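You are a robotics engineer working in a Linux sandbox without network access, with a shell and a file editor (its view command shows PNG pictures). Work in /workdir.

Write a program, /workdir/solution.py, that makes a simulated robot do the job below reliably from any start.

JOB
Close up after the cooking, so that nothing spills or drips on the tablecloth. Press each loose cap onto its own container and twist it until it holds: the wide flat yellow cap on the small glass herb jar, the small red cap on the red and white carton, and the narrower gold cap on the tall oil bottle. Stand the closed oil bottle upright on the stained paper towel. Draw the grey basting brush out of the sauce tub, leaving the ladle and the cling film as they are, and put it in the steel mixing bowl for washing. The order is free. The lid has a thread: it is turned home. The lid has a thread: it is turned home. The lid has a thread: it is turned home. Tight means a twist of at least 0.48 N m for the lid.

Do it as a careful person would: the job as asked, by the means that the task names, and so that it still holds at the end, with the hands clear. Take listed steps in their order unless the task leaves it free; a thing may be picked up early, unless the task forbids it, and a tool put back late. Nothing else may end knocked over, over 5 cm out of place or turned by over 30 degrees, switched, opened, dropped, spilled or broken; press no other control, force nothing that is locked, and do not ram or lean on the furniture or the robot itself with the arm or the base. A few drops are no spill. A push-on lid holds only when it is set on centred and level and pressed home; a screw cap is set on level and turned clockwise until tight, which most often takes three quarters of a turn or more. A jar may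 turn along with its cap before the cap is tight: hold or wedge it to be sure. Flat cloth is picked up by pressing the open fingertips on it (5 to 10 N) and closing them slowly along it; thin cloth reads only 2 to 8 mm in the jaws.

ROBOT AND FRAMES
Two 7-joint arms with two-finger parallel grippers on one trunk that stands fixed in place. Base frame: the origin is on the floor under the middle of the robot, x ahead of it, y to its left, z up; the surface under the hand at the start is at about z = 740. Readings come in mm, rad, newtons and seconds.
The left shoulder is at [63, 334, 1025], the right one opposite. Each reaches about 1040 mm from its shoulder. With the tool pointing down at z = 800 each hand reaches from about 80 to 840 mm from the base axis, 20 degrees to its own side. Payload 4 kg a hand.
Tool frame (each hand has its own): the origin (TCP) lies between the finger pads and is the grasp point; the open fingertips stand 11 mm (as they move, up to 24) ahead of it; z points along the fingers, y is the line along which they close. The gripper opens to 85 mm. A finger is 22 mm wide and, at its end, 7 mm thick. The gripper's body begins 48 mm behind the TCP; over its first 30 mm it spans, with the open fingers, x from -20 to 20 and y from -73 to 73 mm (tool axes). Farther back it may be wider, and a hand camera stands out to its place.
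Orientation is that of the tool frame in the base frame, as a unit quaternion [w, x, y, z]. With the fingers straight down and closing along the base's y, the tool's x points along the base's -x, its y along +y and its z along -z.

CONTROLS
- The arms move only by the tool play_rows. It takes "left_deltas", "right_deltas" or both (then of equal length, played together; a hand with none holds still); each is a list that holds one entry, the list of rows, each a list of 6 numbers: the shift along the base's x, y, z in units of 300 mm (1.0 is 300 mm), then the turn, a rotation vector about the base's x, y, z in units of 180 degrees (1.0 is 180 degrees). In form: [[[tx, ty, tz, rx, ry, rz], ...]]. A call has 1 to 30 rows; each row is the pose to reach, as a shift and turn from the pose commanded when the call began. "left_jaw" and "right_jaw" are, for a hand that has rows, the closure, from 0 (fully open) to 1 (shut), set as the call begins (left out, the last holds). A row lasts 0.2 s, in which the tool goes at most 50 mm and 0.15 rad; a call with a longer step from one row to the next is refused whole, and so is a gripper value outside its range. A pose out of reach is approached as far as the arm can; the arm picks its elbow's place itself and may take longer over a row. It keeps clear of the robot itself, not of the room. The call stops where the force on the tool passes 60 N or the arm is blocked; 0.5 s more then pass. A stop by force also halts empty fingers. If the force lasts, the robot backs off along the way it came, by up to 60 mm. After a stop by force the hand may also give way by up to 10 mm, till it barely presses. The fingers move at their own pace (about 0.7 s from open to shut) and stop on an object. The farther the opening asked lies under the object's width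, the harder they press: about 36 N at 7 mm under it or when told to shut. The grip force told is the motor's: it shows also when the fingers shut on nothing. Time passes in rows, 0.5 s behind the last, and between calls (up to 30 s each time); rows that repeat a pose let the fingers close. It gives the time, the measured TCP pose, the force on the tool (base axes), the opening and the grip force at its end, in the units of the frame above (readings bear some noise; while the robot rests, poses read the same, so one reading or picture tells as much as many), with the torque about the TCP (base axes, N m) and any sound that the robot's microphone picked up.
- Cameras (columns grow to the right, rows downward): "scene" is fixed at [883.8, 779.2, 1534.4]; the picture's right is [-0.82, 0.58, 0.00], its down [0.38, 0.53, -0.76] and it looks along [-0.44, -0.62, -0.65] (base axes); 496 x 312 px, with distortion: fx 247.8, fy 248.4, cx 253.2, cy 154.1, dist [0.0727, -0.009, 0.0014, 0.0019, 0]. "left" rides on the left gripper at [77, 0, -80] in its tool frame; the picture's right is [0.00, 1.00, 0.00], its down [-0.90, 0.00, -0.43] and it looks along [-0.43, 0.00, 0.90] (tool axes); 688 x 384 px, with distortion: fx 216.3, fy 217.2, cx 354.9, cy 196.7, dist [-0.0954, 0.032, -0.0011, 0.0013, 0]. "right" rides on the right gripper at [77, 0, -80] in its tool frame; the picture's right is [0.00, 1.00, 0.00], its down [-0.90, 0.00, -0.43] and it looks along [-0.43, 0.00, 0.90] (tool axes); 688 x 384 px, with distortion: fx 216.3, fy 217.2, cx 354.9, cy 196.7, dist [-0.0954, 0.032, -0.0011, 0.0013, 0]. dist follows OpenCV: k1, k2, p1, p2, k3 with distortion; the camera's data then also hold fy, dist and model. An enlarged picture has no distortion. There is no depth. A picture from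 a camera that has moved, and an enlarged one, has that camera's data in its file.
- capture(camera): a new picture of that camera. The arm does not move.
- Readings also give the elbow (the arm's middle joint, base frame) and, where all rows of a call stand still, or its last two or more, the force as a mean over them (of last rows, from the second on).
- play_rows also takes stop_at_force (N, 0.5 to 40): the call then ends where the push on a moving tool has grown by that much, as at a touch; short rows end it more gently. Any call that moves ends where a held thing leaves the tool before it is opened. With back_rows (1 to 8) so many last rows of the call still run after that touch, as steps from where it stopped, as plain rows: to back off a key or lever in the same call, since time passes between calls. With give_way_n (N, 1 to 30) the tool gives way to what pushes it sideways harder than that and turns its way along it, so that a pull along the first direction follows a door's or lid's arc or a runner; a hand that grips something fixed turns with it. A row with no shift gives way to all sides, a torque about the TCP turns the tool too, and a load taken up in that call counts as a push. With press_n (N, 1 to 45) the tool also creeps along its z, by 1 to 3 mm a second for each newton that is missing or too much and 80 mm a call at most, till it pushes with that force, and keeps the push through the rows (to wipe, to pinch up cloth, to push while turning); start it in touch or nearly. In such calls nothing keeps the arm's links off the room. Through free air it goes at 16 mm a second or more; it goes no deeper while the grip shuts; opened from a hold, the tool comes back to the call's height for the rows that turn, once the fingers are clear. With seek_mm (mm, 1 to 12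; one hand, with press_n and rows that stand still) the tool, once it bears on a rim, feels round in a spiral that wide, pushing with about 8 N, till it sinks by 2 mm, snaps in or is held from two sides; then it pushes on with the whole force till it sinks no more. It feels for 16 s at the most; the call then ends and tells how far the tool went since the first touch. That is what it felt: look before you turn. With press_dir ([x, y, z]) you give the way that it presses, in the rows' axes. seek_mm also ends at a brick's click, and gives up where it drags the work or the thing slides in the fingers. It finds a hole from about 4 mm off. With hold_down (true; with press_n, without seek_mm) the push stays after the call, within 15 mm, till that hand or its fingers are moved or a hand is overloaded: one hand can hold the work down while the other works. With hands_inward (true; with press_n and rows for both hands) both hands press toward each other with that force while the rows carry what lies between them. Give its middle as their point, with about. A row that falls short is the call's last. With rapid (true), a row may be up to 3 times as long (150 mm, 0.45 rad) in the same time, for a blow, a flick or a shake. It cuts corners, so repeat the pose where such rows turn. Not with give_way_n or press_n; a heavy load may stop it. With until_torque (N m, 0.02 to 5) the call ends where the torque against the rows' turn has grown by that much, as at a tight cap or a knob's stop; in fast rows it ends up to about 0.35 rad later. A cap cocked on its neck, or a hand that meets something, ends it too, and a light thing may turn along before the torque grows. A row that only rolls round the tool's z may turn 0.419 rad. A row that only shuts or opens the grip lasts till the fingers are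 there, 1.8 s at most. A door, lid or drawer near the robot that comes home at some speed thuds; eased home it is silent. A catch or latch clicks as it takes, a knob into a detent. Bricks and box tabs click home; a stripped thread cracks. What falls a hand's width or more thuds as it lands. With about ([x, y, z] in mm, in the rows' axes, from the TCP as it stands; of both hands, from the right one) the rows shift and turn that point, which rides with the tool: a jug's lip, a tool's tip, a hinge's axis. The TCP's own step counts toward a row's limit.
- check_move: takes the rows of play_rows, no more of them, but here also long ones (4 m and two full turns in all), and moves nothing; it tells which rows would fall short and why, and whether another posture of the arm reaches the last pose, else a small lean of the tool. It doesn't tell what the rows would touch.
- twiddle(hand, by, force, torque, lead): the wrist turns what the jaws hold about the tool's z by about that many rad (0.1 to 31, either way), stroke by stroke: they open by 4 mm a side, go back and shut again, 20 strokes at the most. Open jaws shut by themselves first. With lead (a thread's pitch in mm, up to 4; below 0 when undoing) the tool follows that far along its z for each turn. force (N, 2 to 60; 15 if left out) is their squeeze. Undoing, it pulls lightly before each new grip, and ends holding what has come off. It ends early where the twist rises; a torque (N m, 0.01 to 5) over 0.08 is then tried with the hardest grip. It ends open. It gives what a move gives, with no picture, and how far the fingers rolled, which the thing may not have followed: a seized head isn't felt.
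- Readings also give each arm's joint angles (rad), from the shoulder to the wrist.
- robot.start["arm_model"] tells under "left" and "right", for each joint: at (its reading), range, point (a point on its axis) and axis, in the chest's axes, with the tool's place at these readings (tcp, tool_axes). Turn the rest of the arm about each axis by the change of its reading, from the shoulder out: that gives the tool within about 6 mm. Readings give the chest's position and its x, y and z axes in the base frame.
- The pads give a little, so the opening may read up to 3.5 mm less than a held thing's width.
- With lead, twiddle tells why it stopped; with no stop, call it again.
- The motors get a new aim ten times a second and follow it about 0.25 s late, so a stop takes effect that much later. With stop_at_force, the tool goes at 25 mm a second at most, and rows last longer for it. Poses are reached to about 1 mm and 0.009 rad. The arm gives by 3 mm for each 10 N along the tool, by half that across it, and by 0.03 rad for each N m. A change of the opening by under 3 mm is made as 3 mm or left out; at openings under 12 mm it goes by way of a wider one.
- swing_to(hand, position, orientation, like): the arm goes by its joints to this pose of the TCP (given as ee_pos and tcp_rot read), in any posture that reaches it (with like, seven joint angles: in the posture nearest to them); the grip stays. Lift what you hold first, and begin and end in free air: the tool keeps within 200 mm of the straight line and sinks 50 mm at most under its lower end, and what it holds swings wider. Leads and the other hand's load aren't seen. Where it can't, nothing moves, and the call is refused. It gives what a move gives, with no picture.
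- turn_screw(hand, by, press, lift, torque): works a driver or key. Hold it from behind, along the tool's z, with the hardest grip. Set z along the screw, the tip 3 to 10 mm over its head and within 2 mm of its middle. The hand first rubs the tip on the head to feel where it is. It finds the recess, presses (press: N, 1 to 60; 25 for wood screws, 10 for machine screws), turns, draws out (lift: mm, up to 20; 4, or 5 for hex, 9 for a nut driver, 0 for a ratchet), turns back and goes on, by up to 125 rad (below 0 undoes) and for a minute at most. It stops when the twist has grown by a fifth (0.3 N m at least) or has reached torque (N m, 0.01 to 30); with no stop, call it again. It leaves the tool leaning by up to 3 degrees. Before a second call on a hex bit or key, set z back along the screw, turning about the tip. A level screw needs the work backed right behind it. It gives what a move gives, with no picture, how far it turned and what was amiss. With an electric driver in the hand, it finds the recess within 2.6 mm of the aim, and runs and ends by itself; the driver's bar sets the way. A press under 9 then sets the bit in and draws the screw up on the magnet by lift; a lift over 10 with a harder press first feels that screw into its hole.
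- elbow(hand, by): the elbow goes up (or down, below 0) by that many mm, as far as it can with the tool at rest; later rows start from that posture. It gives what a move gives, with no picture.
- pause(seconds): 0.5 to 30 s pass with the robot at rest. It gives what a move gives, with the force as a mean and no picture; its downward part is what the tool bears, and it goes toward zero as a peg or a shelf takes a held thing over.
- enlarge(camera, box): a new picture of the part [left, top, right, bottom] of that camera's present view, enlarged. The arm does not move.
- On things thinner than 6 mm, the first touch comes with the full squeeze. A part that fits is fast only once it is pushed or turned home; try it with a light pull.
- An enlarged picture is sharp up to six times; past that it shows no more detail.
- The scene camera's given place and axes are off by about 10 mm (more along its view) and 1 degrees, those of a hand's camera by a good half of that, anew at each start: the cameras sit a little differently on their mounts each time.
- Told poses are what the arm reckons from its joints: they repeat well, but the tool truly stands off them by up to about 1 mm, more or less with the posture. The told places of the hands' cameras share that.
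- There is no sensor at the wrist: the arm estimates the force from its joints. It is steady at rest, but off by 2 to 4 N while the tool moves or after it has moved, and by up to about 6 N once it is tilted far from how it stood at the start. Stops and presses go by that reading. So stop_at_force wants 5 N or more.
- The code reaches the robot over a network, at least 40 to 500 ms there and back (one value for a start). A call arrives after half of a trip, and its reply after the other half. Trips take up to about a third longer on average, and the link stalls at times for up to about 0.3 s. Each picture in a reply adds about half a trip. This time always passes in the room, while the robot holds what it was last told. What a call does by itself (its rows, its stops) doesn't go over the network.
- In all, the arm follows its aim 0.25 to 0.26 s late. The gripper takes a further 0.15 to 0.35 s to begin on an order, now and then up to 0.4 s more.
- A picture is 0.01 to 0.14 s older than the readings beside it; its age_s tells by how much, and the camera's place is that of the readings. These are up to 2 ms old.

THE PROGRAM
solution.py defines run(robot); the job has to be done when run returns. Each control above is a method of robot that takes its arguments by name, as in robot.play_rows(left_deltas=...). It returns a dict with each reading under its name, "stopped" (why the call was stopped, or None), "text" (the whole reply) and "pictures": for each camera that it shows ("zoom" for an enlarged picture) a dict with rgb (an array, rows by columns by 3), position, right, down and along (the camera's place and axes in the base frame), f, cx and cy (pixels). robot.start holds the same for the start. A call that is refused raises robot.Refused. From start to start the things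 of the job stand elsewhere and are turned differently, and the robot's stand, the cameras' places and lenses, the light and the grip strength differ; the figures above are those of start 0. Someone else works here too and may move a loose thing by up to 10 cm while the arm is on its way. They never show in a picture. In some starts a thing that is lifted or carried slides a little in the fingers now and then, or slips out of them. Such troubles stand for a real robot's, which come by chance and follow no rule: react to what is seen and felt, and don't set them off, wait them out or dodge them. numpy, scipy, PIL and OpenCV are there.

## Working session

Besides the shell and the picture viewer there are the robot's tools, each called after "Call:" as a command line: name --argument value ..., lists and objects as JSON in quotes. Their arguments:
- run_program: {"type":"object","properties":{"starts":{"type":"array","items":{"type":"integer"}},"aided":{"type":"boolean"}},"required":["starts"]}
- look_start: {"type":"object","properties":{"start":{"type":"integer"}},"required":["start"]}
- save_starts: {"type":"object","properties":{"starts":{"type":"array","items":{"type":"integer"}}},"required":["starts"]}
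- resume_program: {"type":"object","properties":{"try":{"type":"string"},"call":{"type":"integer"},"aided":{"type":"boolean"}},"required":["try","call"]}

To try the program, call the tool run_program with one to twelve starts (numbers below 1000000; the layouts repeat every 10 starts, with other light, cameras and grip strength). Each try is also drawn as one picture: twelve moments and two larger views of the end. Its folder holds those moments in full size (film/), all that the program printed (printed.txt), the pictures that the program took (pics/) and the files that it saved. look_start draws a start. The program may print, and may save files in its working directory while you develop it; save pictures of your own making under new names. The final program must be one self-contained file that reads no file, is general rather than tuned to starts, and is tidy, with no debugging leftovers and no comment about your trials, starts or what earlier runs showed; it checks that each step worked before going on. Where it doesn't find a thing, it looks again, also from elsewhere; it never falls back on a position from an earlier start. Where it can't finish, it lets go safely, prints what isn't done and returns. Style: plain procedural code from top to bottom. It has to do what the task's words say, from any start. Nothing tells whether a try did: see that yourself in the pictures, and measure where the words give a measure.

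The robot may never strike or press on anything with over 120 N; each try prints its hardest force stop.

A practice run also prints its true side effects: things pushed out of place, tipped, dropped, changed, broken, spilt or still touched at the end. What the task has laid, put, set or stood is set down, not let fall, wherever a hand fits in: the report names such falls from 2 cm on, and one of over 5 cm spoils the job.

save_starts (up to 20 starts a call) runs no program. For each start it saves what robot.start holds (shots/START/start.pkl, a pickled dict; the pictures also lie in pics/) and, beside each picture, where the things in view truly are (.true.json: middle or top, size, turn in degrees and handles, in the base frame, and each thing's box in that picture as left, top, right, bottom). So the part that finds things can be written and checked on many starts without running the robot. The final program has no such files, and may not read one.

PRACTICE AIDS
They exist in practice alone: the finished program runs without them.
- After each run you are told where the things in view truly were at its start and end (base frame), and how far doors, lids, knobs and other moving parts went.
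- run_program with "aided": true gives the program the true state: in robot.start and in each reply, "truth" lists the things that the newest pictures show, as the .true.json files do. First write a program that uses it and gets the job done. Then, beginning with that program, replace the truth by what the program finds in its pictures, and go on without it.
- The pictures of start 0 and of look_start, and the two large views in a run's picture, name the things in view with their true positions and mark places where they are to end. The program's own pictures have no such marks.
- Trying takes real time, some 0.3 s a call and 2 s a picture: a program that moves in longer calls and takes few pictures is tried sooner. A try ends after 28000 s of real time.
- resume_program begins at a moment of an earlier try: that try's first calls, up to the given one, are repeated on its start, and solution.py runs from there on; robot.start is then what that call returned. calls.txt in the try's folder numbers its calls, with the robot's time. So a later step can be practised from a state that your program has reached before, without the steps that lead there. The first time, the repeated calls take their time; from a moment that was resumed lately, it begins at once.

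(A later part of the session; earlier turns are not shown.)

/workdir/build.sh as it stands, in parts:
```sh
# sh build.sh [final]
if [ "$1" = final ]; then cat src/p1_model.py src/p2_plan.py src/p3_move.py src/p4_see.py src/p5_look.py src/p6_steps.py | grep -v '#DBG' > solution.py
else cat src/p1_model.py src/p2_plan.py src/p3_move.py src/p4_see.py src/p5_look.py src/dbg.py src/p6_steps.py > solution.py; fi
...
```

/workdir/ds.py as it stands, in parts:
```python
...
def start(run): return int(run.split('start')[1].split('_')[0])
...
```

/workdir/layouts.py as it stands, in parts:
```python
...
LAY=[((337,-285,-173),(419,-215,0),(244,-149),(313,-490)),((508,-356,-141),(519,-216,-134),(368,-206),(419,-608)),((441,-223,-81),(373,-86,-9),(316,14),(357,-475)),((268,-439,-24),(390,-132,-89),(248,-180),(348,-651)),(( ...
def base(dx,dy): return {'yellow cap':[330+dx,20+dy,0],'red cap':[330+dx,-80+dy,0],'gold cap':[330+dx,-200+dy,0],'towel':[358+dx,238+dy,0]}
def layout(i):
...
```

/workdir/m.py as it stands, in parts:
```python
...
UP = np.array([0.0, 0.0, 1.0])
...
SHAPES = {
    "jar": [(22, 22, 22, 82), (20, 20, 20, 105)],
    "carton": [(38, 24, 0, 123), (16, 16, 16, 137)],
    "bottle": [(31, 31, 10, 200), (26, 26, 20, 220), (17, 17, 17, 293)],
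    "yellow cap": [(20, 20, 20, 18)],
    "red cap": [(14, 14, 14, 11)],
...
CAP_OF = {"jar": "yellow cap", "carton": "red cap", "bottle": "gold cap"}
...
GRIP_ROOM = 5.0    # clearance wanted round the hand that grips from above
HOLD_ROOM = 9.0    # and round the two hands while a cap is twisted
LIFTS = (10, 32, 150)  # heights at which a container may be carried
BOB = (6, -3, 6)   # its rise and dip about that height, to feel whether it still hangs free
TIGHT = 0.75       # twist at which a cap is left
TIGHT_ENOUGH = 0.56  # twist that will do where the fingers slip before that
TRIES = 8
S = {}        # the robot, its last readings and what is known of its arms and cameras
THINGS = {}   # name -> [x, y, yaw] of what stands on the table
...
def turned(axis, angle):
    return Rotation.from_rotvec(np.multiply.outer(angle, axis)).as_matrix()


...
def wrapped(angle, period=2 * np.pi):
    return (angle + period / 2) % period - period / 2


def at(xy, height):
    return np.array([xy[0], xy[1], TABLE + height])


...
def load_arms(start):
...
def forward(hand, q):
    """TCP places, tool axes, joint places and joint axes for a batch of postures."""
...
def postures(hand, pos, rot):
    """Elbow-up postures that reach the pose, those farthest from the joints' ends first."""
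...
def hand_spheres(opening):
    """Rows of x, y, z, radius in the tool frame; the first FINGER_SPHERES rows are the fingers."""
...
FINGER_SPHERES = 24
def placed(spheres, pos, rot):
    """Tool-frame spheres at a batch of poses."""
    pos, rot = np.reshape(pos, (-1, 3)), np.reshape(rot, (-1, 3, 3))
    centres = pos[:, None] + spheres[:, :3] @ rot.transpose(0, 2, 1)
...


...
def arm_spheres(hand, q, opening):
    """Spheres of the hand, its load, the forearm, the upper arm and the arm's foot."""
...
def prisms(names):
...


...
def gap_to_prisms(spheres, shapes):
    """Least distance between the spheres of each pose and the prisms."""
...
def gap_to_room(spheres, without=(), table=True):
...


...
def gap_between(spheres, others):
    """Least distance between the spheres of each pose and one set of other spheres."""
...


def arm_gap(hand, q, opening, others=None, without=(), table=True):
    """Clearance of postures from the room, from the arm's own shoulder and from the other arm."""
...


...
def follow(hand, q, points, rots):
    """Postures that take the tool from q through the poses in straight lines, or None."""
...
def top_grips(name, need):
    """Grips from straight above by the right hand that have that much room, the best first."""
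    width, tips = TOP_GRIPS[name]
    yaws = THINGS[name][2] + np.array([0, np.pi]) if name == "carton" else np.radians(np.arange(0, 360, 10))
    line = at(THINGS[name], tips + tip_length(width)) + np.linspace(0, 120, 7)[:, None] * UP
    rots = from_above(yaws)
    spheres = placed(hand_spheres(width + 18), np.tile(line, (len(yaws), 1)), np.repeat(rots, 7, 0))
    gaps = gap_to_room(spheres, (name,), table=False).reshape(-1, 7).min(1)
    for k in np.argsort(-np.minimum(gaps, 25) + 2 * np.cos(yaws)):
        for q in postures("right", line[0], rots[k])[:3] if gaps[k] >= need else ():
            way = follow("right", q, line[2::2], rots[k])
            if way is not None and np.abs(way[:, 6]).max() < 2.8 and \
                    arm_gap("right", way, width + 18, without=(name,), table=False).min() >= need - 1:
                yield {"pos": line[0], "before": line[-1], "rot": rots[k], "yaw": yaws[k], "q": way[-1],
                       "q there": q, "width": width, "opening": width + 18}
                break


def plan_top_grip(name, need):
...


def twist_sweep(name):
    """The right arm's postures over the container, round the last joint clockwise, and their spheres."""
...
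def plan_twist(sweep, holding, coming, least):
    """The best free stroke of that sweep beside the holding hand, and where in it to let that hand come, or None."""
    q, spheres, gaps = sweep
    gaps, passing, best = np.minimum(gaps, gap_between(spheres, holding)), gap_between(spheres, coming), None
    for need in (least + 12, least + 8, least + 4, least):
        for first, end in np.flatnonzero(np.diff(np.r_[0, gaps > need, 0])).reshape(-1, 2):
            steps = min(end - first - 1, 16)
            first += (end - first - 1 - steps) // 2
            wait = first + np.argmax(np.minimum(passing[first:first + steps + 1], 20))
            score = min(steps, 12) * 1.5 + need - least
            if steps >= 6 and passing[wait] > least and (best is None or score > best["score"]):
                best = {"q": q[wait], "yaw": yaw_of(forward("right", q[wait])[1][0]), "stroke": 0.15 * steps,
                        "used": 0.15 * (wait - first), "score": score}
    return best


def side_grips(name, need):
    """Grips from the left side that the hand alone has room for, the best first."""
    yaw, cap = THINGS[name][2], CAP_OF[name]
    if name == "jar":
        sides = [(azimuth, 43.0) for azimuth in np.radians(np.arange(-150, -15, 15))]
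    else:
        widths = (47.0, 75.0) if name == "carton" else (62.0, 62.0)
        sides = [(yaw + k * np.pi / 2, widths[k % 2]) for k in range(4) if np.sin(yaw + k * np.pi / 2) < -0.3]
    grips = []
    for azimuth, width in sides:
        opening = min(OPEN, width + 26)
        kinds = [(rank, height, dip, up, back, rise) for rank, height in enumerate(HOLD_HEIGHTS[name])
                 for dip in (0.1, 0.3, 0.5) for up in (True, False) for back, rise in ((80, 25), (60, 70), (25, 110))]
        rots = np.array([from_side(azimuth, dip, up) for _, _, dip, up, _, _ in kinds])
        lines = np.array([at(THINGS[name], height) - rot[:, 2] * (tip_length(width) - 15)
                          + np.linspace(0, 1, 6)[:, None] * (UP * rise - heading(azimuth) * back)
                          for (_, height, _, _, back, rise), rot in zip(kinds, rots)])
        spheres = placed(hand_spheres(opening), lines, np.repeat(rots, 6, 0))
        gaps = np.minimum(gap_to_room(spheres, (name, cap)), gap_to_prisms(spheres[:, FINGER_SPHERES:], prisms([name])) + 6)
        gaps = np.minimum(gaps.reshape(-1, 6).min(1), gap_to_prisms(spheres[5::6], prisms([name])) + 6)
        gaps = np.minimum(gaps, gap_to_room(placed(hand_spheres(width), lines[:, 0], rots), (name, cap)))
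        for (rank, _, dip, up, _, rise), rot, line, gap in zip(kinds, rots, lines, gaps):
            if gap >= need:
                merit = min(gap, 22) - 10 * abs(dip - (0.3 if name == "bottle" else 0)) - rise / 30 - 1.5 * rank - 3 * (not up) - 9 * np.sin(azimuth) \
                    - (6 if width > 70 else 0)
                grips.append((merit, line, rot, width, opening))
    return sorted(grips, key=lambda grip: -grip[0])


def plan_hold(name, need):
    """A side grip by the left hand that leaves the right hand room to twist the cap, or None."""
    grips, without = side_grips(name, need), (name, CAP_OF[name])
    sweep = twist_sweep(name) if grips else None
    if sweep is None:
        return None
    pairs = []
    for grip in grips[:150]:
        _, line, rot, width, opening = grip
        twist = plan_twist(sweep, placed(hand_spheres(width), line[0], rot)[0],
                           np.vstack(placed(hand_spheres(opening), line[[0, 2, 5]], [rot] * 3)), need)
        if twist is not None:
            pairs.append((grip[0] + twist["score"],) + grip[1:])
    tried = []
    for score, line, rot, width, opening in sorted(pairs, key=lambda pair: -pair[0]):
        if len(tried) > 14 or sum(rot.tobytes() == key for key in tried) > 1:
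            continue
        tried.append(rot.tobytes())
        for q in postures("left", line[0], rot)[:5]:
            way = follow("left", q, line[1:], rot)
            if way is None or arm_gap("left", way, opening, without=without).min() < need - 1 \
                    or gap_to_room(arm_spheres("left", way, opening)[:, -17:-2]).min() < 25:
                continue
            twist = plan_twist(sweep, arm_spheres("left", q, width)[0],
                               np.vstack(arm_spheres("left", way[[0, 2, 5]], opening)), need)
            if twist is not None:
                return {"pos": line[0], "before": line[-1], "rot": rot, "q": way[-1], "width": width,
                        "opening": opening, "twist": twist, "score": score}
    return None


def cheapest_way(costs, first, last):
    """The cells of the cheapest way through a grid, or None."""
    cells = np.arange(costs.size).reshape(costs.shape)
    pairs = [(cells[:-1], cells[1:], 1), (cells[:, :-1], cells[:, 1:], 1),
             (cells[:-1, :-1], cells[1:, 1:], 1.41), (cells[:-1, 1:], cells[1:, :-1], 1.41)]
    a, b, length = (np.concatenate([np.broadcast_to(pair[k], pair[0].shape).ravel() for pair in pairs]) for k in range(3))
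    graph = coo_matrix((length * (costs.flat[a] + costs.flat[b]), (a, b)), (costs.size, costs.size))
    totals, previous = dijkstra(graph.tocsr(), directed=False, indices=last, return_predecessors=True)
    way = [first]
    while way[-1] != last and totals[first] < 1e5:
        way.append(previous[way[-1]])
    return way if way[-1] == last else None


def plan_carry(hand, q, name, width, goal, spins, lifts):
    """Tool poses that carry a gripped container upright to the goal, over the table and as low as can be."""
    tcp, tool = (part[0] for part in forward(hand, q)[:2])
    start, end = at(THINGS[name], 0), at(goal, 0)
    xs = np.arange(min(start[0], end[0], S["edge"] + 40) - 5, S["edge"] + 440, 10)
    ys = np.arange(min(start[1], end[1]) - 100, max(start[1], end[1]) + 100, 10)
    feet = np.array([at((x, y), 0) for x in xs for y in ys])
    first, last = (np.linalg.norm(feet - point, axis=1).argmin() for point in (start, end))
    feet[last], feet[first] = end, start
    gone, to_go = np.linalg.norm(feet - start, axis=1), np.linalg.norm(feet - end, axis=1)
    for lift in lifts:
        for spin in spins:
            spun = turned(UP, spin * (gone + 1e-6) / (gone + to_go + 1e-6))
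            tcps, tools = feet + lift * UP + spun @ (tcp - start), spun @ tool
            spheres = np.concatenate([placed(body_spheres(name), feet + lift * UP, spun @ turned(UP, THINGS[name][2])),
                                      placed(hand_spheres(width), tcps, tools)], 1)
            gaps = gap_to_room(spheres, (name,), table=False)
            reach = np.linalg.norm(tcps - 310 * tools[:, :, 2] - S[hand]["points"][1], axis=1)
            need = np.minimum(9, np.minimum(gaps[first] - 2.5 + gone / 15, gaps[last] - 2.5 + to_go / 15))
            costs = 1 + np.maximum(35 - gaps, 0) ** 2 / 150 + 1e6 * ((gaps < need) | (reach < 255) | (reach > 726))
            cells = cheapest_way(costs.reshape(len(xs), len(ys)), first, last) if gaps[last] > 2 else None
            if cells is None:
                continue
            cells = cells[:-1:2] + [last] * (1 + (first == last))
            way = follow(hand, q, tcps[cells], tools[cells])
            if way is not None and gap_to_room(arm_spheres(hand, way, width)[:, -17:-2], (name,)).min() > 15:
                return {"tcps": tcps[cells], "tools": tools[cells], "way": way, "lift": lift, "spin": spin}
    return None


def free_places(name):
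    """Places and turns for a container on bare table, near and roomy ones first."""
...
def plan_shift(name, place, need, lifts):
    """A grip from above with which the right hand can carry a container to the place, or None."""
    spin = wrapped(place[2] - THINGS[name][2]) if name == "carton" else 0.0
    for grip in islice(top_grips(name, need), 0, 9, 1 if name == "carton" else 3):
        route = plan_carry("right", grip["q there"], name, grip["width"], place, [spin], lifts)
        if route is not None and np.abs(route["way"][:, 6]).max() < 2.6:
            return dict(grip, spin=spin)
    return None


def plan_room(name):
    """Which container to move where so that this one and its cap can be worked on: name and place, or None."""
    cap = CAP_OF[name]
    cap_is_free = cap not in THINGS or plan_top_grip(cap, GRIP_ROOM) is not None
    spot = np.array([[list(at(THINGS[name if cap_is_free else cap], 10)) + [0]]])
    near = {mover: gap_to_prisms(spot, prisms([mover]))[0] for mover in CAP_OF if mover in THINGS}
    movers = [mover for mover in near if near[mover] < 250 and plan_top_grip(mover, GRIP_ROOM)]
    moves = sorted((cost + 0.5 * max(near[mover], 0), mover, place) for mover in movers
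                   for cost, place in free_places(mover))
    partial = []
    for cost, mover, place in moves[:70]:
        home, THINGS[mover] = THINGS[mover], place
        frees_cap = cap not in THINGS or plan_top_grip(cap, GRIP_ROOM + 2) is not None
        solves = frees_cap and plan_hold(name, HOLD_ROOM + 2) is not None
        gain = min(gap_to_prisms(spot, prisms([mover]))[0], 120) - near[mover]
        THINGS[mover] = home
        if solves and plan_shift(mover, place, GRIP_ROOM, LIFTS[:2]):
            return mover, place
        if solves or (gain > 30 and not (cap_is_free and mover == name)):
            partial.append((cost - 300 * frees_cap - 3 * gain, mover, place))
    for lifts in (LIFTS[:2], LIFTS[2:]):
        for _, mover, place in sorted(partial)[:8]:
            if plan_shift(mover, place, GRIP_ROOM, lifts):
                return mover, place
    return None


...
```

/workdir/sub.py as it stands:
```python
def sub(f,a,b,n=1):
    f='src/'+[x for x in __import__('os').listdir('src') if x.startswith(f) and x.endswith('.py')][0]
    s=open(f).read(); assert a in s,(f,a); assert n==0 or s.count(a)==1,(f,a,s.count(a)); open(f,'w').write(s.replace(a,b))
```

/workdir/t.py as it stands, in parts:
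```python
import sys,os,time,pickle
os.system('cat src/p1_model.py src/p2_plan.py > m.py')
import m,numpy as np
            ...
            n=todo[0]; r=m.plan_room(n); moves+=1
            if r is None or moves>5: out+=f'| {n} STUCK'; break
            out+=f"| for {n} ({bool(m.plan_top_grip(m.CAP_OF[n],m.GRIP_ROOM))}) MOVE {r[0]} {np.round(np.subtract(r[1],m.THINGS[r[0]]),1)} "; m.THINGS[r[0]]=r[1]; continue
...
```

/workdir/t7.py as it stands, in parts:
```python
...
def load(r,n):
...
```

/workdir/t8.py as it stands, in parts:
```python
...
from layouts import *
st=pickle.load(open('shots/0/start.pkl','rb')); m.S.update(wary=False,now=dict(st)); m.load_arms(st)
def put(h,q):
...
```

```bash
cd /workdir && rm -rf old/src_027 && cp -r src old/src_027 && cat > e1.py <<'EOF'
from sub import sub
sub('p1', '''HOLD_ROOM = 9.0    # and round the two hands while a cap is twisted
LIFTS = (10, 32, 150)  # heights at which a container may be carried
''', '''HOLD_ROOM = 9.0    # and round the two hands while a cap is twisted
CARRY_ROOM = 9.0   # and round a container that is carried
LIFTS = (10, 32, 150)  # heights at which a container may be carried; at the first it stays over bare table
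''')
sub('p2', '''                return {"pos": line[0], "before": line[-1], "rot": rot, "q": way[-1], "width": width,
                        "opening": opening, "twist": twist, "score": score}''',
'''                return {"pos": line[0], "before": line[-1], "rot": rot, "q": way[-1], "q there": q,
                        "width": width, "opening": opening, "twist": twist}''')
sub('p2', '''    for score, line, rot, width, opening in sorted(pairs''', '''    for _, line, rot, width, opening in sorted(pairs''')
sub('p2', '''def plan_carry(hand, q, name, width, goal, spins, lifts):''', '''def plan_carry(hand, q, name, width, goal, spins, lifts, room, without=()):''')
sub('p2', '''            gaps = gap_to_room(spheres, (name,), table=False)
            reach''', '''            gaps = gap_to_room(spheres, (name,) + without, table=False)
            reach''')
sub('p2', '''need = np.minimum(9, np.minimum(gaps[first]''', '''need = np.minimum(room, np.minimum(gaps[first]''')
sub('p2', '''                return {"tcps": tcps[cells], "tools": tools[cells], "way": way, "lift": lift, "spin": spin}
    return None
''', '''                return {"tcps": tcps[cells], "tools": tools[cells], "way": way, "lift": lift}
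    return None


def plan_way_to_towel(q, lifts, room):
    """The route on which the left hand, holding the bottle in that posture, takes it to the towel, or None."""
    along = forward("left", q)[1][0, :, 2]
    spins = np.radians([-90, -110, -70, -130]) - np.arctan2(along[1], along[0])
    return plan_carry("left", q, "bottle", 62.0, THINGS["towel"], spins, lifts, room, ("gold cap",))
''')
sub('p2', '''grip["width"], place, [spin], lifts)''', '''grip["width"], place, [spin], lifts, CARRY_ROOM)''')
s = open('src/p2_plan.py').read()
i = s.index('def plan_room(name):')
s = s[:i] + '''def hindrance(name, margin=0):
    """The first thing that there is no room for in the work on a container: 3 to grip its cap, 2 to hold it,
    1 to carry the bottle over bare table to the towel, 0 nothing."""
    if CAP_OF[name] in THINGS and plan_top_grip(CAP_OF[name], GRIP_ROOM + margin) is None:
        return 3
    hold = plan_hold(name, HOLD_ROOM + margin)
    if hold is None:
        return 2
    return int(name == "bottle" and plan_way_to_towel(hold["q there"], LIFTS[:1], CARRY_ROOM + 2 * margin) is None)


def plan_room(name):
    """Which container to move where so that this one and its cap can be worked on: name and place, or None."""
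    now = hindrance(name)
    if not now:
        return None
    spot = np.array([[list(at(THINGS[CAP_OF[name] if now == 3 else name], 10)) + [0]]])
    near = {mover: gap_to_prisms(spot, prisms([mover]))[0] for mover in CAP_OF if mover in THINGS}
    movers = [mover for mover in near if (mover != name if now == 1 else near[mover] < 250)]
    moves = sorted((cost + 0.5 * max(near[mover], 0), mover, place) for mover in movers
                   if plan_top_grip(mover, GRIP_ROOM) for cost, place in free_places(mover))
    partial = []
    for cost, mover, place in moves[:70]:
        home, THINGS[mover] = THINGS[mover], place
        then = hindrance(name, 2)
        gain = min(gap_to_prisms(spot, prisms([mover]))[0], 120) - near[mover]
        THINGS[mover] = home
        if not then and plan_shift(mover, place, GRIP_ROOM, LIFTS[:1]):
            return mover, place
        if then < now or (gain > 30 and (now == 3 or now == 2 and mover != name)):
            partial.append((cost + 300 * then - 3 * gain, mover, place))
    for lift in LIFTS if now > 1 else ():
        for _, mover, place in sorted(partial)[:8]:
            if plan_shift(mover, place, GRIP_ROOM, [lift]):
                return mover, place
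    return None
'''
open('src/p2_plan.py','w').write(s)
EOF
PYTHONPATH=. python3 e1.py && cat > tplan.py <<'EOF'
import sys,os,time,pickle
os.system('cat src/p1_model.py src/p2_plan.py > m.py') if len(sys.argv)<4 else 0
import m,numpy as np
from layouts import *
m.S['wary']=False; m.load_arms(pickle.load(open('shots/0/start.pkl','rb')))
def shift(n,p):
    for l in m.LIFTS:
        if m.plan_shift(n,p,m.GRIP_ROOM-2,[l]): return l
for i in range(int(sys.argv[1]),int(sys.argv[2])):
    m.THINGS.clear(); m.THINGS.update(layout(i)); m.S['edge']=m.THINGS['towel'][0]-143; m.S['middle']=m.THINGS['towel'][1]-238; out=f'{i}: '; t=time.time(); homes={}
    for n in ['jar','carton','bottle']:
        for k in range(5):
            r=m.plan_room(n)
            if r is None: break
            homes.setdefault(r[0],m.THINGS[r[0]])
            out+=f"| {n}({m.hindrance(n)}) MOVE {r[0]} {np.round(np.subtract(r[1],m.THINGS[r[0]])[:2])} L{shift(*r)} "; m.THINGS[r[0]]=r[1]
        h=m.plan_hold(n,m.HOLD_ROOM) or m.plan_hold(n,m.HOLD_ROOM-4)
        if not h or not m.plan_top_grip(m.CAP_OF[n],m.GRIP_ROOM-2): out+=f'| {n} STUCK'; break
        del m.THINGS[m.CAP_OF[n]]
        if n=='bottle':
            c=m.plan_way_to_towel(h['q there'],m.LIFTS,m.CARRY_ROOM-3)
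            out+='| carry '+(f"L{c['lift']}" if c else 'NONE'); m.THINGS['bottle']=list(m.THINGS['towel'])
            for k,p in reversed(list(homes.items())):
                if k!='bottle': out+=f' back {k} L{shift(k,p)}'; m.THINGS[k]=p
    print(out,'%.0fs'%(time.time()-t),flush=True)
EOF
export OMP_NUM_THREADS=1; cat src/p1_model.py src/p2_plan.py > m.py; (python3 tplan.py 0 5 x > a.txt 2>&1 &  python3 tplan.py 5 10 x > b.txt 2>&1; wait); cat a.txt b.txt
```

```text
0: | bottle(3) MOVE bottle [ 80. -60.] L10 | carry L10 3s
1: | bottle(1) MOVE carton [20. 60.] L10 | carry L10 back carton L10 4s
2: | carton(3) MOVE carton [100. -20.] L10 | carry L10 back carton L10 3s
3: | carton(3) MOVE carton [20. 40.] L10 | carry L10 back carton L10 3s
4: | carton(3) MOVE carton [  0. 140.] L10 | bottle(3) MOVE bottle [  0. -40.] L10 | carry L10 back carton L10 3s
5: | carton(3) MOVE carton [-40. 140.] L10 | carry L10 back carton L10 6s
6: | carton(2) MOVE carton [  0. 220.] L10 | bottle(3) MOVE bottle [  0. -60.] L10 | carry L10 back carton L10 24s
7: | carry L10 1s
8: | bottle(1) MOVE carton [20. 40.] L10 | carry L10 back carton L10 3s
9: | jar(2) MOVE jar [-60.  40.] L10 | bottle(1) MOVE carton [20. 40.] L10 | carry L10 back carton L10 back jar L10 7s
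```

```bash
cd /workdir && export OMP_NUM_THREADS=1; (timeout 560 python3 tplan.py 10 35 x > a.txt 2>&1 &  timeout 560 python3 tplan.py 35 60 x > b.txt 2>&1; wait); cat a.txt b.txt | sed -E 's/MOVE //g; s/ +/ /g; s/\. / /g'
```

```text
10: | bottle(3) carton [ 0 100.] L10 | carry L10 back carton L10 3s
11: | carton STUCK 4s
12: | carton(2) carton [ 20 -40.] L10 | bottle(3) jar [-20 60.] L10 | carry L10 back jar L10 back carton L10 3s
13: | carton(3) carton [40 0.] L10 | bottle(3) bottle [ -20 -100.] L10 | carry L10 back carton L10 17s
14: | jar(2) jar [160 20.] L10 | carton(3) carton [ 0 60.] L10 | carry L10 back carton L10 back jar L10 5s
15: | jar(2) carton [ 20 100.] L10 | carton(2) carton [-100 60.] L10 | carry L10 back carton L10 8s
16: | jar(2) carton [60 0.] L10 | carry L10 back carton L10 6s
17: | carton(2) jar [ 0 80.] L10 | carry L10 back jar L10 4s
18: | carton(3) carton [20 80.] L10 | carry L10 back carton L10 7s
19: | carton(3) carton [ 0 100.] L10 | carry L10 back carton L10 3s
20: | bottle(3) jar [-20 60.] L10 | carry L10 back jar L10 3s
21: | carton(2) bottle [-40 -80.] L10 | bottle(3) carton [ 40 -20.] L10 | carry L10 back carton L10 3s
22: | jar(2) carton [40 60.] L10 | carry L10 back carton L10 2s
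23: | jar(2) jar [180 20.] L10 | carton(3) carton [ 0 40.] L10 | carry L10 back carton L10 back jar L32 6s
24: | carton(3) carton [ 0 100.] L10 | carry L10 back carton L10 3s
25: | carton(2) carton [ 40 -20.] L10 | carry L10 back carton L10 3s
26: | carton(3) carton [-40 0.] L10 | carry L10 back carton L10 3s
27: | carry L10 2s
28: | carton(2) carton [-80 100.] L10 | carry L10 back carton L10 4s
29: | carton(2) carton [ 0 -60.] L10 | carry L10 back carton L10 3s
30: | jar(3) carton [ 0 240.] L10 | carton(2) carton [ 40 -100.] L10 | carry L10 back carton L10 23s
31: | jar(2) carton [ 40 -40.] L10 | carton(2) carton [ 0 -60.] L10 | bottle(3) bottle [ 0 -60.] L10 | carry L10 back carton L10 16s
32: | carry L10 2s
33: | carton(2) jar [40 40.] L10 | carry L10 back jar L10 2s
34: | carton(2) jar [-80 120.] L10 | bottle(3) bottle [ 20 -60.] L10 | carry L10 back jar L32 6s
35: | jar(2) jar [120 0.] L10 | carton(3) carton [ 0 120.] L10 | carry L10 back carton L10 back jar L10 5s
36: | carton(3) carton [ 0 40.] L10 | carry L10 back carton L10 3s
37: | carton(2) bottle [ 40 -60.] L10 | carton(2) carton [0 0.] L10 | carry L10 back carton L10 7s
38: | bottle(3) carton [ 0 140.] L10 | carry L10 back carton L10 8s
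39: | carton(2) carton [ 40 -20.] L10 | bottle(1) jar [20 20.] L10 | carry L10 back jar L10 back carton L10 8s
40: | bottle(3) jar [ 0 140.] L10 | carry NONE back jar L10 6s
41: | carton(2) jar [ 0 80.] L10 | bottle(3) bottle [-20 -60.] L10 | carry L10 back jar L10 5s
42: | carry L10 2s
43: | jar(2) jar [180 20.] L10 | carton(3) carton [ 0 20.] L10 | carry L10 back carton L10 back jar L10 4s
44: | carton(2) jar [ 0 100.] L10 | bottle STUCK 2s
45: | carton(2) jar [ 0 100.] L10 | carry L10 back jar L10 4s
46: | carry L10 2s
47: | carton(3) jar [ 0 100.] L10 | bottle(3) carton [40 20.] L10 | carry L10 back carton L10 back jar L32 6s
48: | carton(2) jar [20 60.] L10 | carry L10 back jar L10 3s
49: | carry L10 2s
50: | carton(2) carton [ 0 80.] L10 | carry L10 back carton L10 3s
51: | carton(2) jar [40 80.] L10 | carry L10 back jar L32 3s
52: | bottle(3) carton [60 0.] L10 | carry L10 back carton L10 2s
53: | carton(2) jar [ 20 100.] L10 | carry L10 back jar L10 3s
54: | bottle(3) carton [60 40.] L10 | carry L10 back carton L10 3s
55: | bottle(3) carton [-20 -60.] L10 | carry L10 back carton L10 3s
56: | bottle(3) carton [20 20.] L10 | carry L10 back carton L10 2s
57: | carton(2) carton [ 20 -20.] L10 | carry L10 back carton L10 5s
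58: | bottle(3) carton [-40 0.] L10 | carry L10 back carton L10 4s
59: | bottle(3) carton [-20 -60.] L10 | carry L10 back carton L10 3s
```

```bash
cd /workdir && diff -rq src old/src_027; grep -n "plan_carry\|plan_shift\|plan_room\|plan_way" src/*.py; cat build.sh mk.sh; cat > tl.py <<'EOF'
import sys,pickle,m,numpy as np,cv2
from layouts import *
ims=[]
for i in map(int,sys.argv[1:]):
    T=layout(i); e=T['towel'][0]-143; mid=T['towel'][1]-238
    im=np.full((380,1100,3),255,np.uint8)
    P=lambda x,y:(int(400-(y-mid)),int(370-(x-e)))
    cv2.line(im,P(e,-900),P(e,500),(0,0,0),1); cv2.line(im,P(e+273,-900),P(e+273,500),(200,0,0),1)
    for n,(x,y,yaw) in T.items():
        if n=='towel': cv2.rectangle(im,P(x-125,y-114),P(x+125,y+114),(150,150,150),1); continue
        l,w,c,h=m.SHAPES[n][0]
        if c==l: cv2.circle(im,P(x,y),l,(0,0,200),1)
        else: cv2.polylines(im,[np.array([P(x+a*l*np.cos(yaw)-b*w*np.sin(yaw),y+a*l*np.sin(yaw)+b*w*np.cos(yaw)) for a,b in((1,1),(1,-1),(-1,-1),(-1,1))])],True,(0,120,0),1)
        cv2.putText(im,n[:3],P(x,y+10),0,.4,(0,0,0))
    cv2.putText(im,f'{i} edge {e}',(5,20),0,.6,(0,0,0)); ims.append(im)
cv2.imwrite('o.png',np.vstack(ims))
EOF
python3 tl.py 11 40 44
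```

```text
Files src/p1_model.py and old/src_027/p1_model.py differ
Files src/p2_plan.py and old/src_027/p2_plan.py differ
src/p2_plan.py:218:def plan_carry(hand, q, name, width, goal, spins, lifts, room, without=()):
src/p2_plan.py:248:def plan_way_to_towel(q, lifts, room):
src/p2_plan.py:252:    return plan_carry("left", q, "bottle", 62.0, THINGS["towel"], spins, lifts, room, ("gold cap",))
src/p2_plan.py:277:def plan_shift(name, place, need, lifts):
src/p2_plan.py:281:        route = plan_carry("right", grip["q there"], name, grip["width"], place, [spin], lifts, CARRY_ROOM)
src/p2_plan.py:295:    return int(name == "bottle" and plan_way_to_towel(hold["q there"], LIFTS[:1], CARRY_ROOM + 2 * margin) is None)
src/p2_plan.py:298:def plan_room(name):
src/p2_plan.py:314:        if not then and plan_shift(mover, place, GRIP_ROOM, LIFTS[:1]):
src/p2_plan.py:320:            if plan_shift(mover, place, GRIP_ROOM, [lift]):
src/p6_steps.py:104:    route = plan_carry(hand, joints(hand), name, S[hand]["grip"]["width"], goal, spins, LIFTS)
src/p6_steps.py:127:    grip = take_from_above(name, lambda: plan_shift(name, place, GRIP_ROOM - 2, LIFTS[:2])
src/p6_steps.py:128:                           or plan_shift(name, place, GRIP_ROOM - 2, LIFTS[2:]))
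src/p6_steps.py:137:        room = None if hold else plan_room(name)
# sh build.sh [final]
if [ "$1" = final ]; then cat src/p1_model.py src/p2_plan.py src/p3_move.py src/p4_see.py src/p5_look.py src/p6_steps.py | grep -v '#DBG' > solution.py
else cat src/p1_model.py src/p2_plan.py src/p3_move.py src/p4_see.py src/p5_look.py src/dbg.py src/p6_steps.py > solution.py; fi
python3 -m py_compile solution.py && wc -l solution.py
# sh mk.sh test.py : debug build with run() replaced by the test's
sh build.sh >/dev/null; cat "$1" >> solution.py; python3 -m py_compile solution.py
```

View /workdir/o.png

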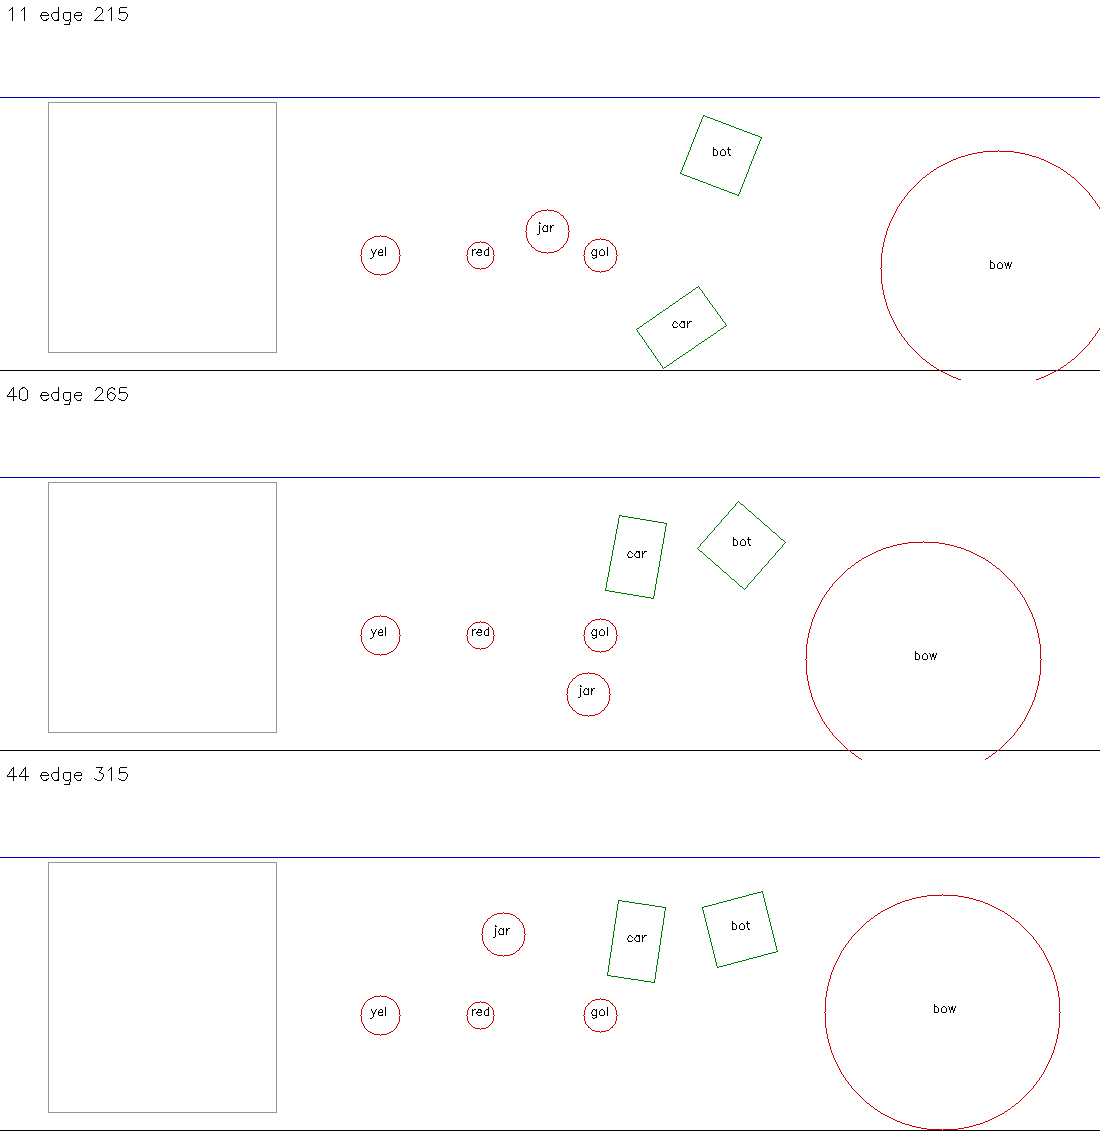

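```bash
cd /workdir && export OMP_NUM_THREADS=1; cat > t10.py <<'EOF'
import sys,pickle,m,numpy as np
from layouts import *
m.S['wary']=False; m.load_arms(pickle.load(open('shots/0/start.pkl','rb')))
def setup(i):
    m.THINGS.clear(); m.THINGS.update(layout(i)); m.S['edge']=m.THINGS['towel'][0]-143; m.S['middle']=m.THINGS['towel'][1]-238
def rep(n):
    print(' hind',m.hindrance(n),'grips',{k:bool(m.plan_top_grip(k,m.GRIP_ROOM)) for k in m.CAP_OF},{k:bool(m.plan_top_grip(k,2)) for k in m.CAP_OF},'side',len(m.side_grips(n,9)),len(m.side_grips(n,5)))
    for mover in m.CAP_OF:
        r=[]
        for cost,place in m.free_places(mover)[:25]:
            home,m.THINGS[mover]=m.THINGS[mover],place; h=m.hindrance(n,2); m.THINGS[mover]=home
            if h<m.hindrance(n): r.append((np.subtract(place,home)[:2].round().astype(int).tolist(),h,[l for l in m.LIFTS if m.plan_shift(mover,place,m.GRIP_ROOM,[l])]))
            if len(r)>4: break
        print('  ',mover,r)
setup(11); del m.THINGS['yellow cap']; rep('carton')
setup(40); del m.THINGS['yellow cap'],m.THINGS['red cap']; m.THINGS['jar'][1]+=140; rep('bottle'); h=m.plan_hold('bottle',9); print(h['pos'],h['rot'][:,2])
setup(44); del m.THINGS['yellow cap'],m.THINGS['red cap']; m.THINGS['jar'][1]+=100; rep('bottle')
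EOF
timeout 550 python3 t10.py
```

```text
 hind 2 grips {'jar': True, 'carton': False, 'bottle': True} {'jar': True, 'carton': False, 'bottle': True} side 14 18
   jar []
   carton [([0, -60], 0, []), ([0, -60], 0, []), ([20, -80], 0, []), ([0, -100], 0, []), ([20, -120], 0, [])]
   bottle []
 hind 1 grips {'jar': True, 'carton': False, 'bottle': True} {'jar': True, 'carton': False, 'bottle': True} side 72 84
   jar []
   carton [([-140, -80], 0, []), ([-140, -40], 0, []), ([-140, -100], 0, [])]
   bottle []
[ 467.10771678 -289.21022294  917.03250029] [ 0.72504863 -0.62207096 -0.29552021]
 hind 3 grips {'jar': True, 'carton': False, 'bottle': True} {'jar': True, 'carton': True, 'bottle': True} side 9 9
   jar []
   carton [([20, 60], 0, []), ([20, 40], 0, []), ([20, 80], 0, []), ([20, 20], 0, []), ([20, 60], 0, [])]
   bottle []
```

```bash
cd /workdir && cat > e2.py <<'EOF'
from sub import sub
sub('p1', '''LIFTS = (10, 32, 150)  # heights at which a container may be carried; at the first it stays over bare table
''', '''LIFTS = (10, 32, 150)  # heights at which a container may be carried; at the first it stays over bare table
''')
sub('p2', '''def side_grips(name, need):
    """Grips from the left side that the hand alone has room for, the best first."""
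    yaw, cap = THINGS[name][2], CAP_OF[name]
''', '''def side_grips(name, need, without):
    """Grips from the left side that the hand alone has room for, the best first."""
    yaw, own = THINGS[name][2], prisms([name])
''')
sub('p2', '''        gaps = np.minimum(gap_to_room(spheres, (name, cap)), gap_to_prisms(spheres[:, FINGER_SPHERES:], prisms([name])) + 6)
        gaps = np.minimum(gaps.reshape(-1, 6).min(1), gap_to_prisms(spheres[5::6], prisms([name])) + 6)
        gaps = np.minimum(gaps, gap_to_room(placed(hand_spheres(width), lines[:, 0], rots), (name, cap)))
''', '''        gaps = np.minimum(gap_to_room(spheres, without), gap_to_prisms(spheres[:, FINGER_SPHERES:], own) + 6)
        gaps = np.minimum(gaps.reshape(-1, 6).min(1), gap_to_prisms(spheres[5::6], own) + 6)
        gaps = np.minimum(gaps, gap_to_room(placed(hand_spheres(width), lines[:, 0], rots), without))
''')
sub('p2', '''                merit = min(gap, 22) - 10 * abs(dip - (0.3 if name == "bottle" else 0)) - rise / 30 - 1.5 * rank - 3 * (not up) - 9 * np.sin(azimuth) \\
                    - (6 if width > 70 else 0)
                grips.append((merit, line, rot, width, opening))
    return sorted(grips, key=lambda grip: -grip[0])
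''', '''                awkward = 10 * abs(dip - 0.3 * (name == "bottle")) + rise / 30 + 1.5 * rank + 3 * (not up) \\
                    + 9 * np.sin(azimuth) + 6 * (width > 70)
                grips.append({"merit": min(gap, 22) - awkward, "line": line, "pos": line[0], "before": line[-1],
                              "rot": rot, "width": width, "opening": opening})
    return sorted(grips, key=lambda grip: -grip["merit"])


def reach_side_grip(grip, need, without):
    """That grip with each posture in which the left arm has room to come to it."""
    for q in postures("left", grip["pos"], grip["rot"])[:5]:
        way = follow("left", q, grip["line"][1:], grip["rot"])
        if way is not None and arm_gap("left", way, grip["opening"], without=without).min() >= need - 1 \\
                and gap_to_room(arm_spheres("left", way, grip["opening"])[:, -17:-2]).min() >= 25:
            yield dict(grip, way=way, q=way[-1], q_there=q)
''')
s = open('src/p2_plan.py').read()
i, j = s.index('def plan_hold(name, need):'), s.index('def cheapest_way')
s = s[:i] + '''def plan_hold(name, need):
    """A side grip by the left hand that leaves the right hand room to twist the cap, or None."""
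    without = (name, CAP_OF[name])
    grips = side_grips(name, need, without)[:150]
    sweep = twist_sweep(name) if grips else None
    if sweep is None:
        return None
    for grip in grips:
        coming = placed(hand_spheres(grip["opening"]), grip["line"][[0, 2, 5]], [grip["rot"]] * 3)
        twist = plan_twist(sweep, placed(hand_spheres(grip["width"]), grip["pos"], grip["rot"])[0], coming, need)
        grip["merit"] += -np.inf if twist is None else twist["score"]
    tried = []
    for grip in sorted(grips, key=lambda grip: -grip["merit"]):
        if np.isinf(grip["merit"]) or len(tried) > 14 or tried.count(grip["rot"].tobytes()) > 1:
            continue
        tried.append(grip["rot"].tobytes())
        for hold in reach_side_grip(grip, need, without):
            twist = plan_twist(sweep, arm_spheres("left", hold["q_there"], hold["width"])[0],
                               arm_spheres("left", hold["way"][[0, 2, 5]], hold["opening"]), need)
            if twist is not None:
                return dict(hold, twist=twist)
    return None


''' + s[j:]
i, j = s.index('def plan_shift('), s.index('def hindrance')
s = s[:i] + '''def plan_shift(name, place, need, hand, lift):
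    """A grip with which a hand can carry a container to the place and let go of it there, or None."""
    spin = wrapped(place[2] - THINGS[name][2]) if name == "carton" else 0.0
    spun = turned(UP, spin)

    def fits_there(grip):
        line = at(place, 0) + (np.linspace(grip["pos"], grip["before"], 5) - at(THINGS[name], 0)) @ spun.T
        spheres = placed(hand_spheres(grip["opening"]), line, [spun @ grip["rot"]] * 5)
        return gap_to_room(spheres, (name,), table=False).min() > need - 2

    if hand == "right":
        grips = islice(filter(fits_there, top_grips(name, need)), 0, 9, 1 if name == "carton" else 3)
    else:
        grips = (hold for grip in islice(filter(fits_there, side_grips(name, need + 3, (name,))), 0, 30, 5)
                 for hold in islice(reach_side_grip(grip, need + 3, (name,)), 1))
    for grip in grips:
        route = plan_carry(hand, grip["q_there"], name, grip["width"], place, [spin], [lift], CARRY_ROOM + need - GRIP_ROOM)
        if route is not None and np.abs(route["way"][:, 6]).max() < 2.6:
            return dict(grip, hand=hand, spin=spin)
    return None


''' + s[j:]
s = s.replace('"q there"', '"q_there"')
open('src/p2_plan.py','w').write(s)
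sub('p2', '''    gaps, passing, best = np.minimum(gaps, gap_between(spheres, holding)), gap_between(spheres, coming), None
''', '''    gaps = np.minimum(gaps, gap_between(spheres, holding))
    passing, best = gap_between(spheres, np.vstack(coming)), None
''')
sub('p2', '''    """The best free stroke of that sweep beside the holding hand, and where in it to let that hand come, or None."""''',
 '''    """The best free stroke of that sweep beside the holding hand and where in it to let that hand come, or None."""''')
sub('p2', '''    movers = [mover for mover in near if (mover != name if now == 1 else near[mover] < 250)]
    moves = sorted((cost + 0.5 * max(near[mover], 0), mover, place) for mover in movers
                   if plan_top_grip(mover, GRIP_ROOM) for cost, place in free_places(mover))
''', '''    burdens = {mover: 0.5 * max(near[mover], 0) + 100 * (now == 1 and mover == name)
               + 100 * (plan_top_grip(mover, GRIP_ROOM) is None) for mover in near if now == 1 or near[mover] < 250}
    moves = sorted((cost + burdens[mover], mover, place) for mover in burdens for cost, place in free_places(mover))
''')
sub('p2', '''        if not then and plan_shift(mover, place, GRIP_ROOM, LIFTS[:1]):''', '''        if not then and plan_shift(mover, place, GRIP_ROOM, *CARRIES[0]):''')
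sub('p2', '''    for lift in LIFTS if now > 1 else ():
        for _, mover, place in sorted(partial)[:8]:
            if plan_shift(mover, place, GRIP_ROOM, [lift]):
''', '''    for hand, lift in CARRIES if now > 1 else CARRIES[:2]:
        for _, mover, place in sorted(partial)[:12]:
            if plan_shift(mover, place, GRIP_ROOM, hand, lift):
''')
sub('p1', '''BOB = (6, -3, 6)   # its rise and dip about that height, to feel whether it still hangs free
''', '''BOB = (6, -3, 6)   # its rise and dip about that height, to feel whether it still hangs free
CARRIES = [(hand, lift) for lift in LIFTS for hand in ("right", "left")]
''')
EOF
PYTHONPATH=. python3 e2.py && python3 - <<'EOF'
s=open('/workdir/tplan.py').read()
s=s.replace('''    for l in m.LIFTS:
        if m.plan_shift(n,p,m.GRIP_ROOM-2,[l]): return l''','''    for h,l in m.CARRIES:
        if m.plan_shift(n,p,m.GRIP_ROOM-2,h,l): return h[0]+str(l)''').replace("'q there'","'q_there'").replace(" L{shift"," {shift")
open('/workdir/tplan.py','w').write(s)
EOF
export OMP_NUM_THREADS=1; cat src/p1_model.py src/p2_plan.py > m.py; (timeout 570 python3 tplan.py 0 30 x > a.txt 2>&1 &  timeout 570 python3 tplan.py 30 60 x > b.txt 2>&1; wait); cat a.txt b.txt | sed -E 's/MOVE //g; s/ +/ /g; s/\. / /g' | awk '{n=$1+0} n<10 || /STUCK|NONE|None|32|150| l10|Error|File/'
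```

```text
0: | bottle(3) bottle [ 80 -60.] r10 | carry L10 2s
1: | bottle(1) carton [20 60.] r10 | carry L10 back carton r10 4s
2: | carton(3) carton [100 -20.] r10 | carry L10 back carton r10 2s
3: | carton(3) carton [20 40.] r10 | carry L10 back carton r10 3s
4: | carton(3) carton [ 0 140.] r10 | bottle(3) bottle [ 0 -40.] r10 | carry L10 back carton r10 2s
5: | carton(3) carton [-40 140.] r10 | carry L10 back carton r10 4s
6: | carton(2) carton [ 0 220.] r10 | bottle(3) bottle [ 0 -60.] r10 | carry L10 back carton r10 20s
7: | carry L10 1s
8: | bottle(1) carton [20 40.] r10 | carry L10 back carton r10 3s
9: | jar(2) jar [-60 40.] r10 | bottle(1) carton [20 40.] r10 | carry L10 back carton r10 back jar r10 9s
11: | carton(2) carton [ 0 -140.] l10 | carry L10 back carton l10 7s
32: | carry L10 2s
40: | bottle(3) carton [-100 200.] l10 | carry L10 back carton r10 20s
44: | carton(2) jar [ 0 100.] r10 | bottle(3) carton [-140 -120.] l10 | carry L10 back carton r10 back jar r10 9s
```

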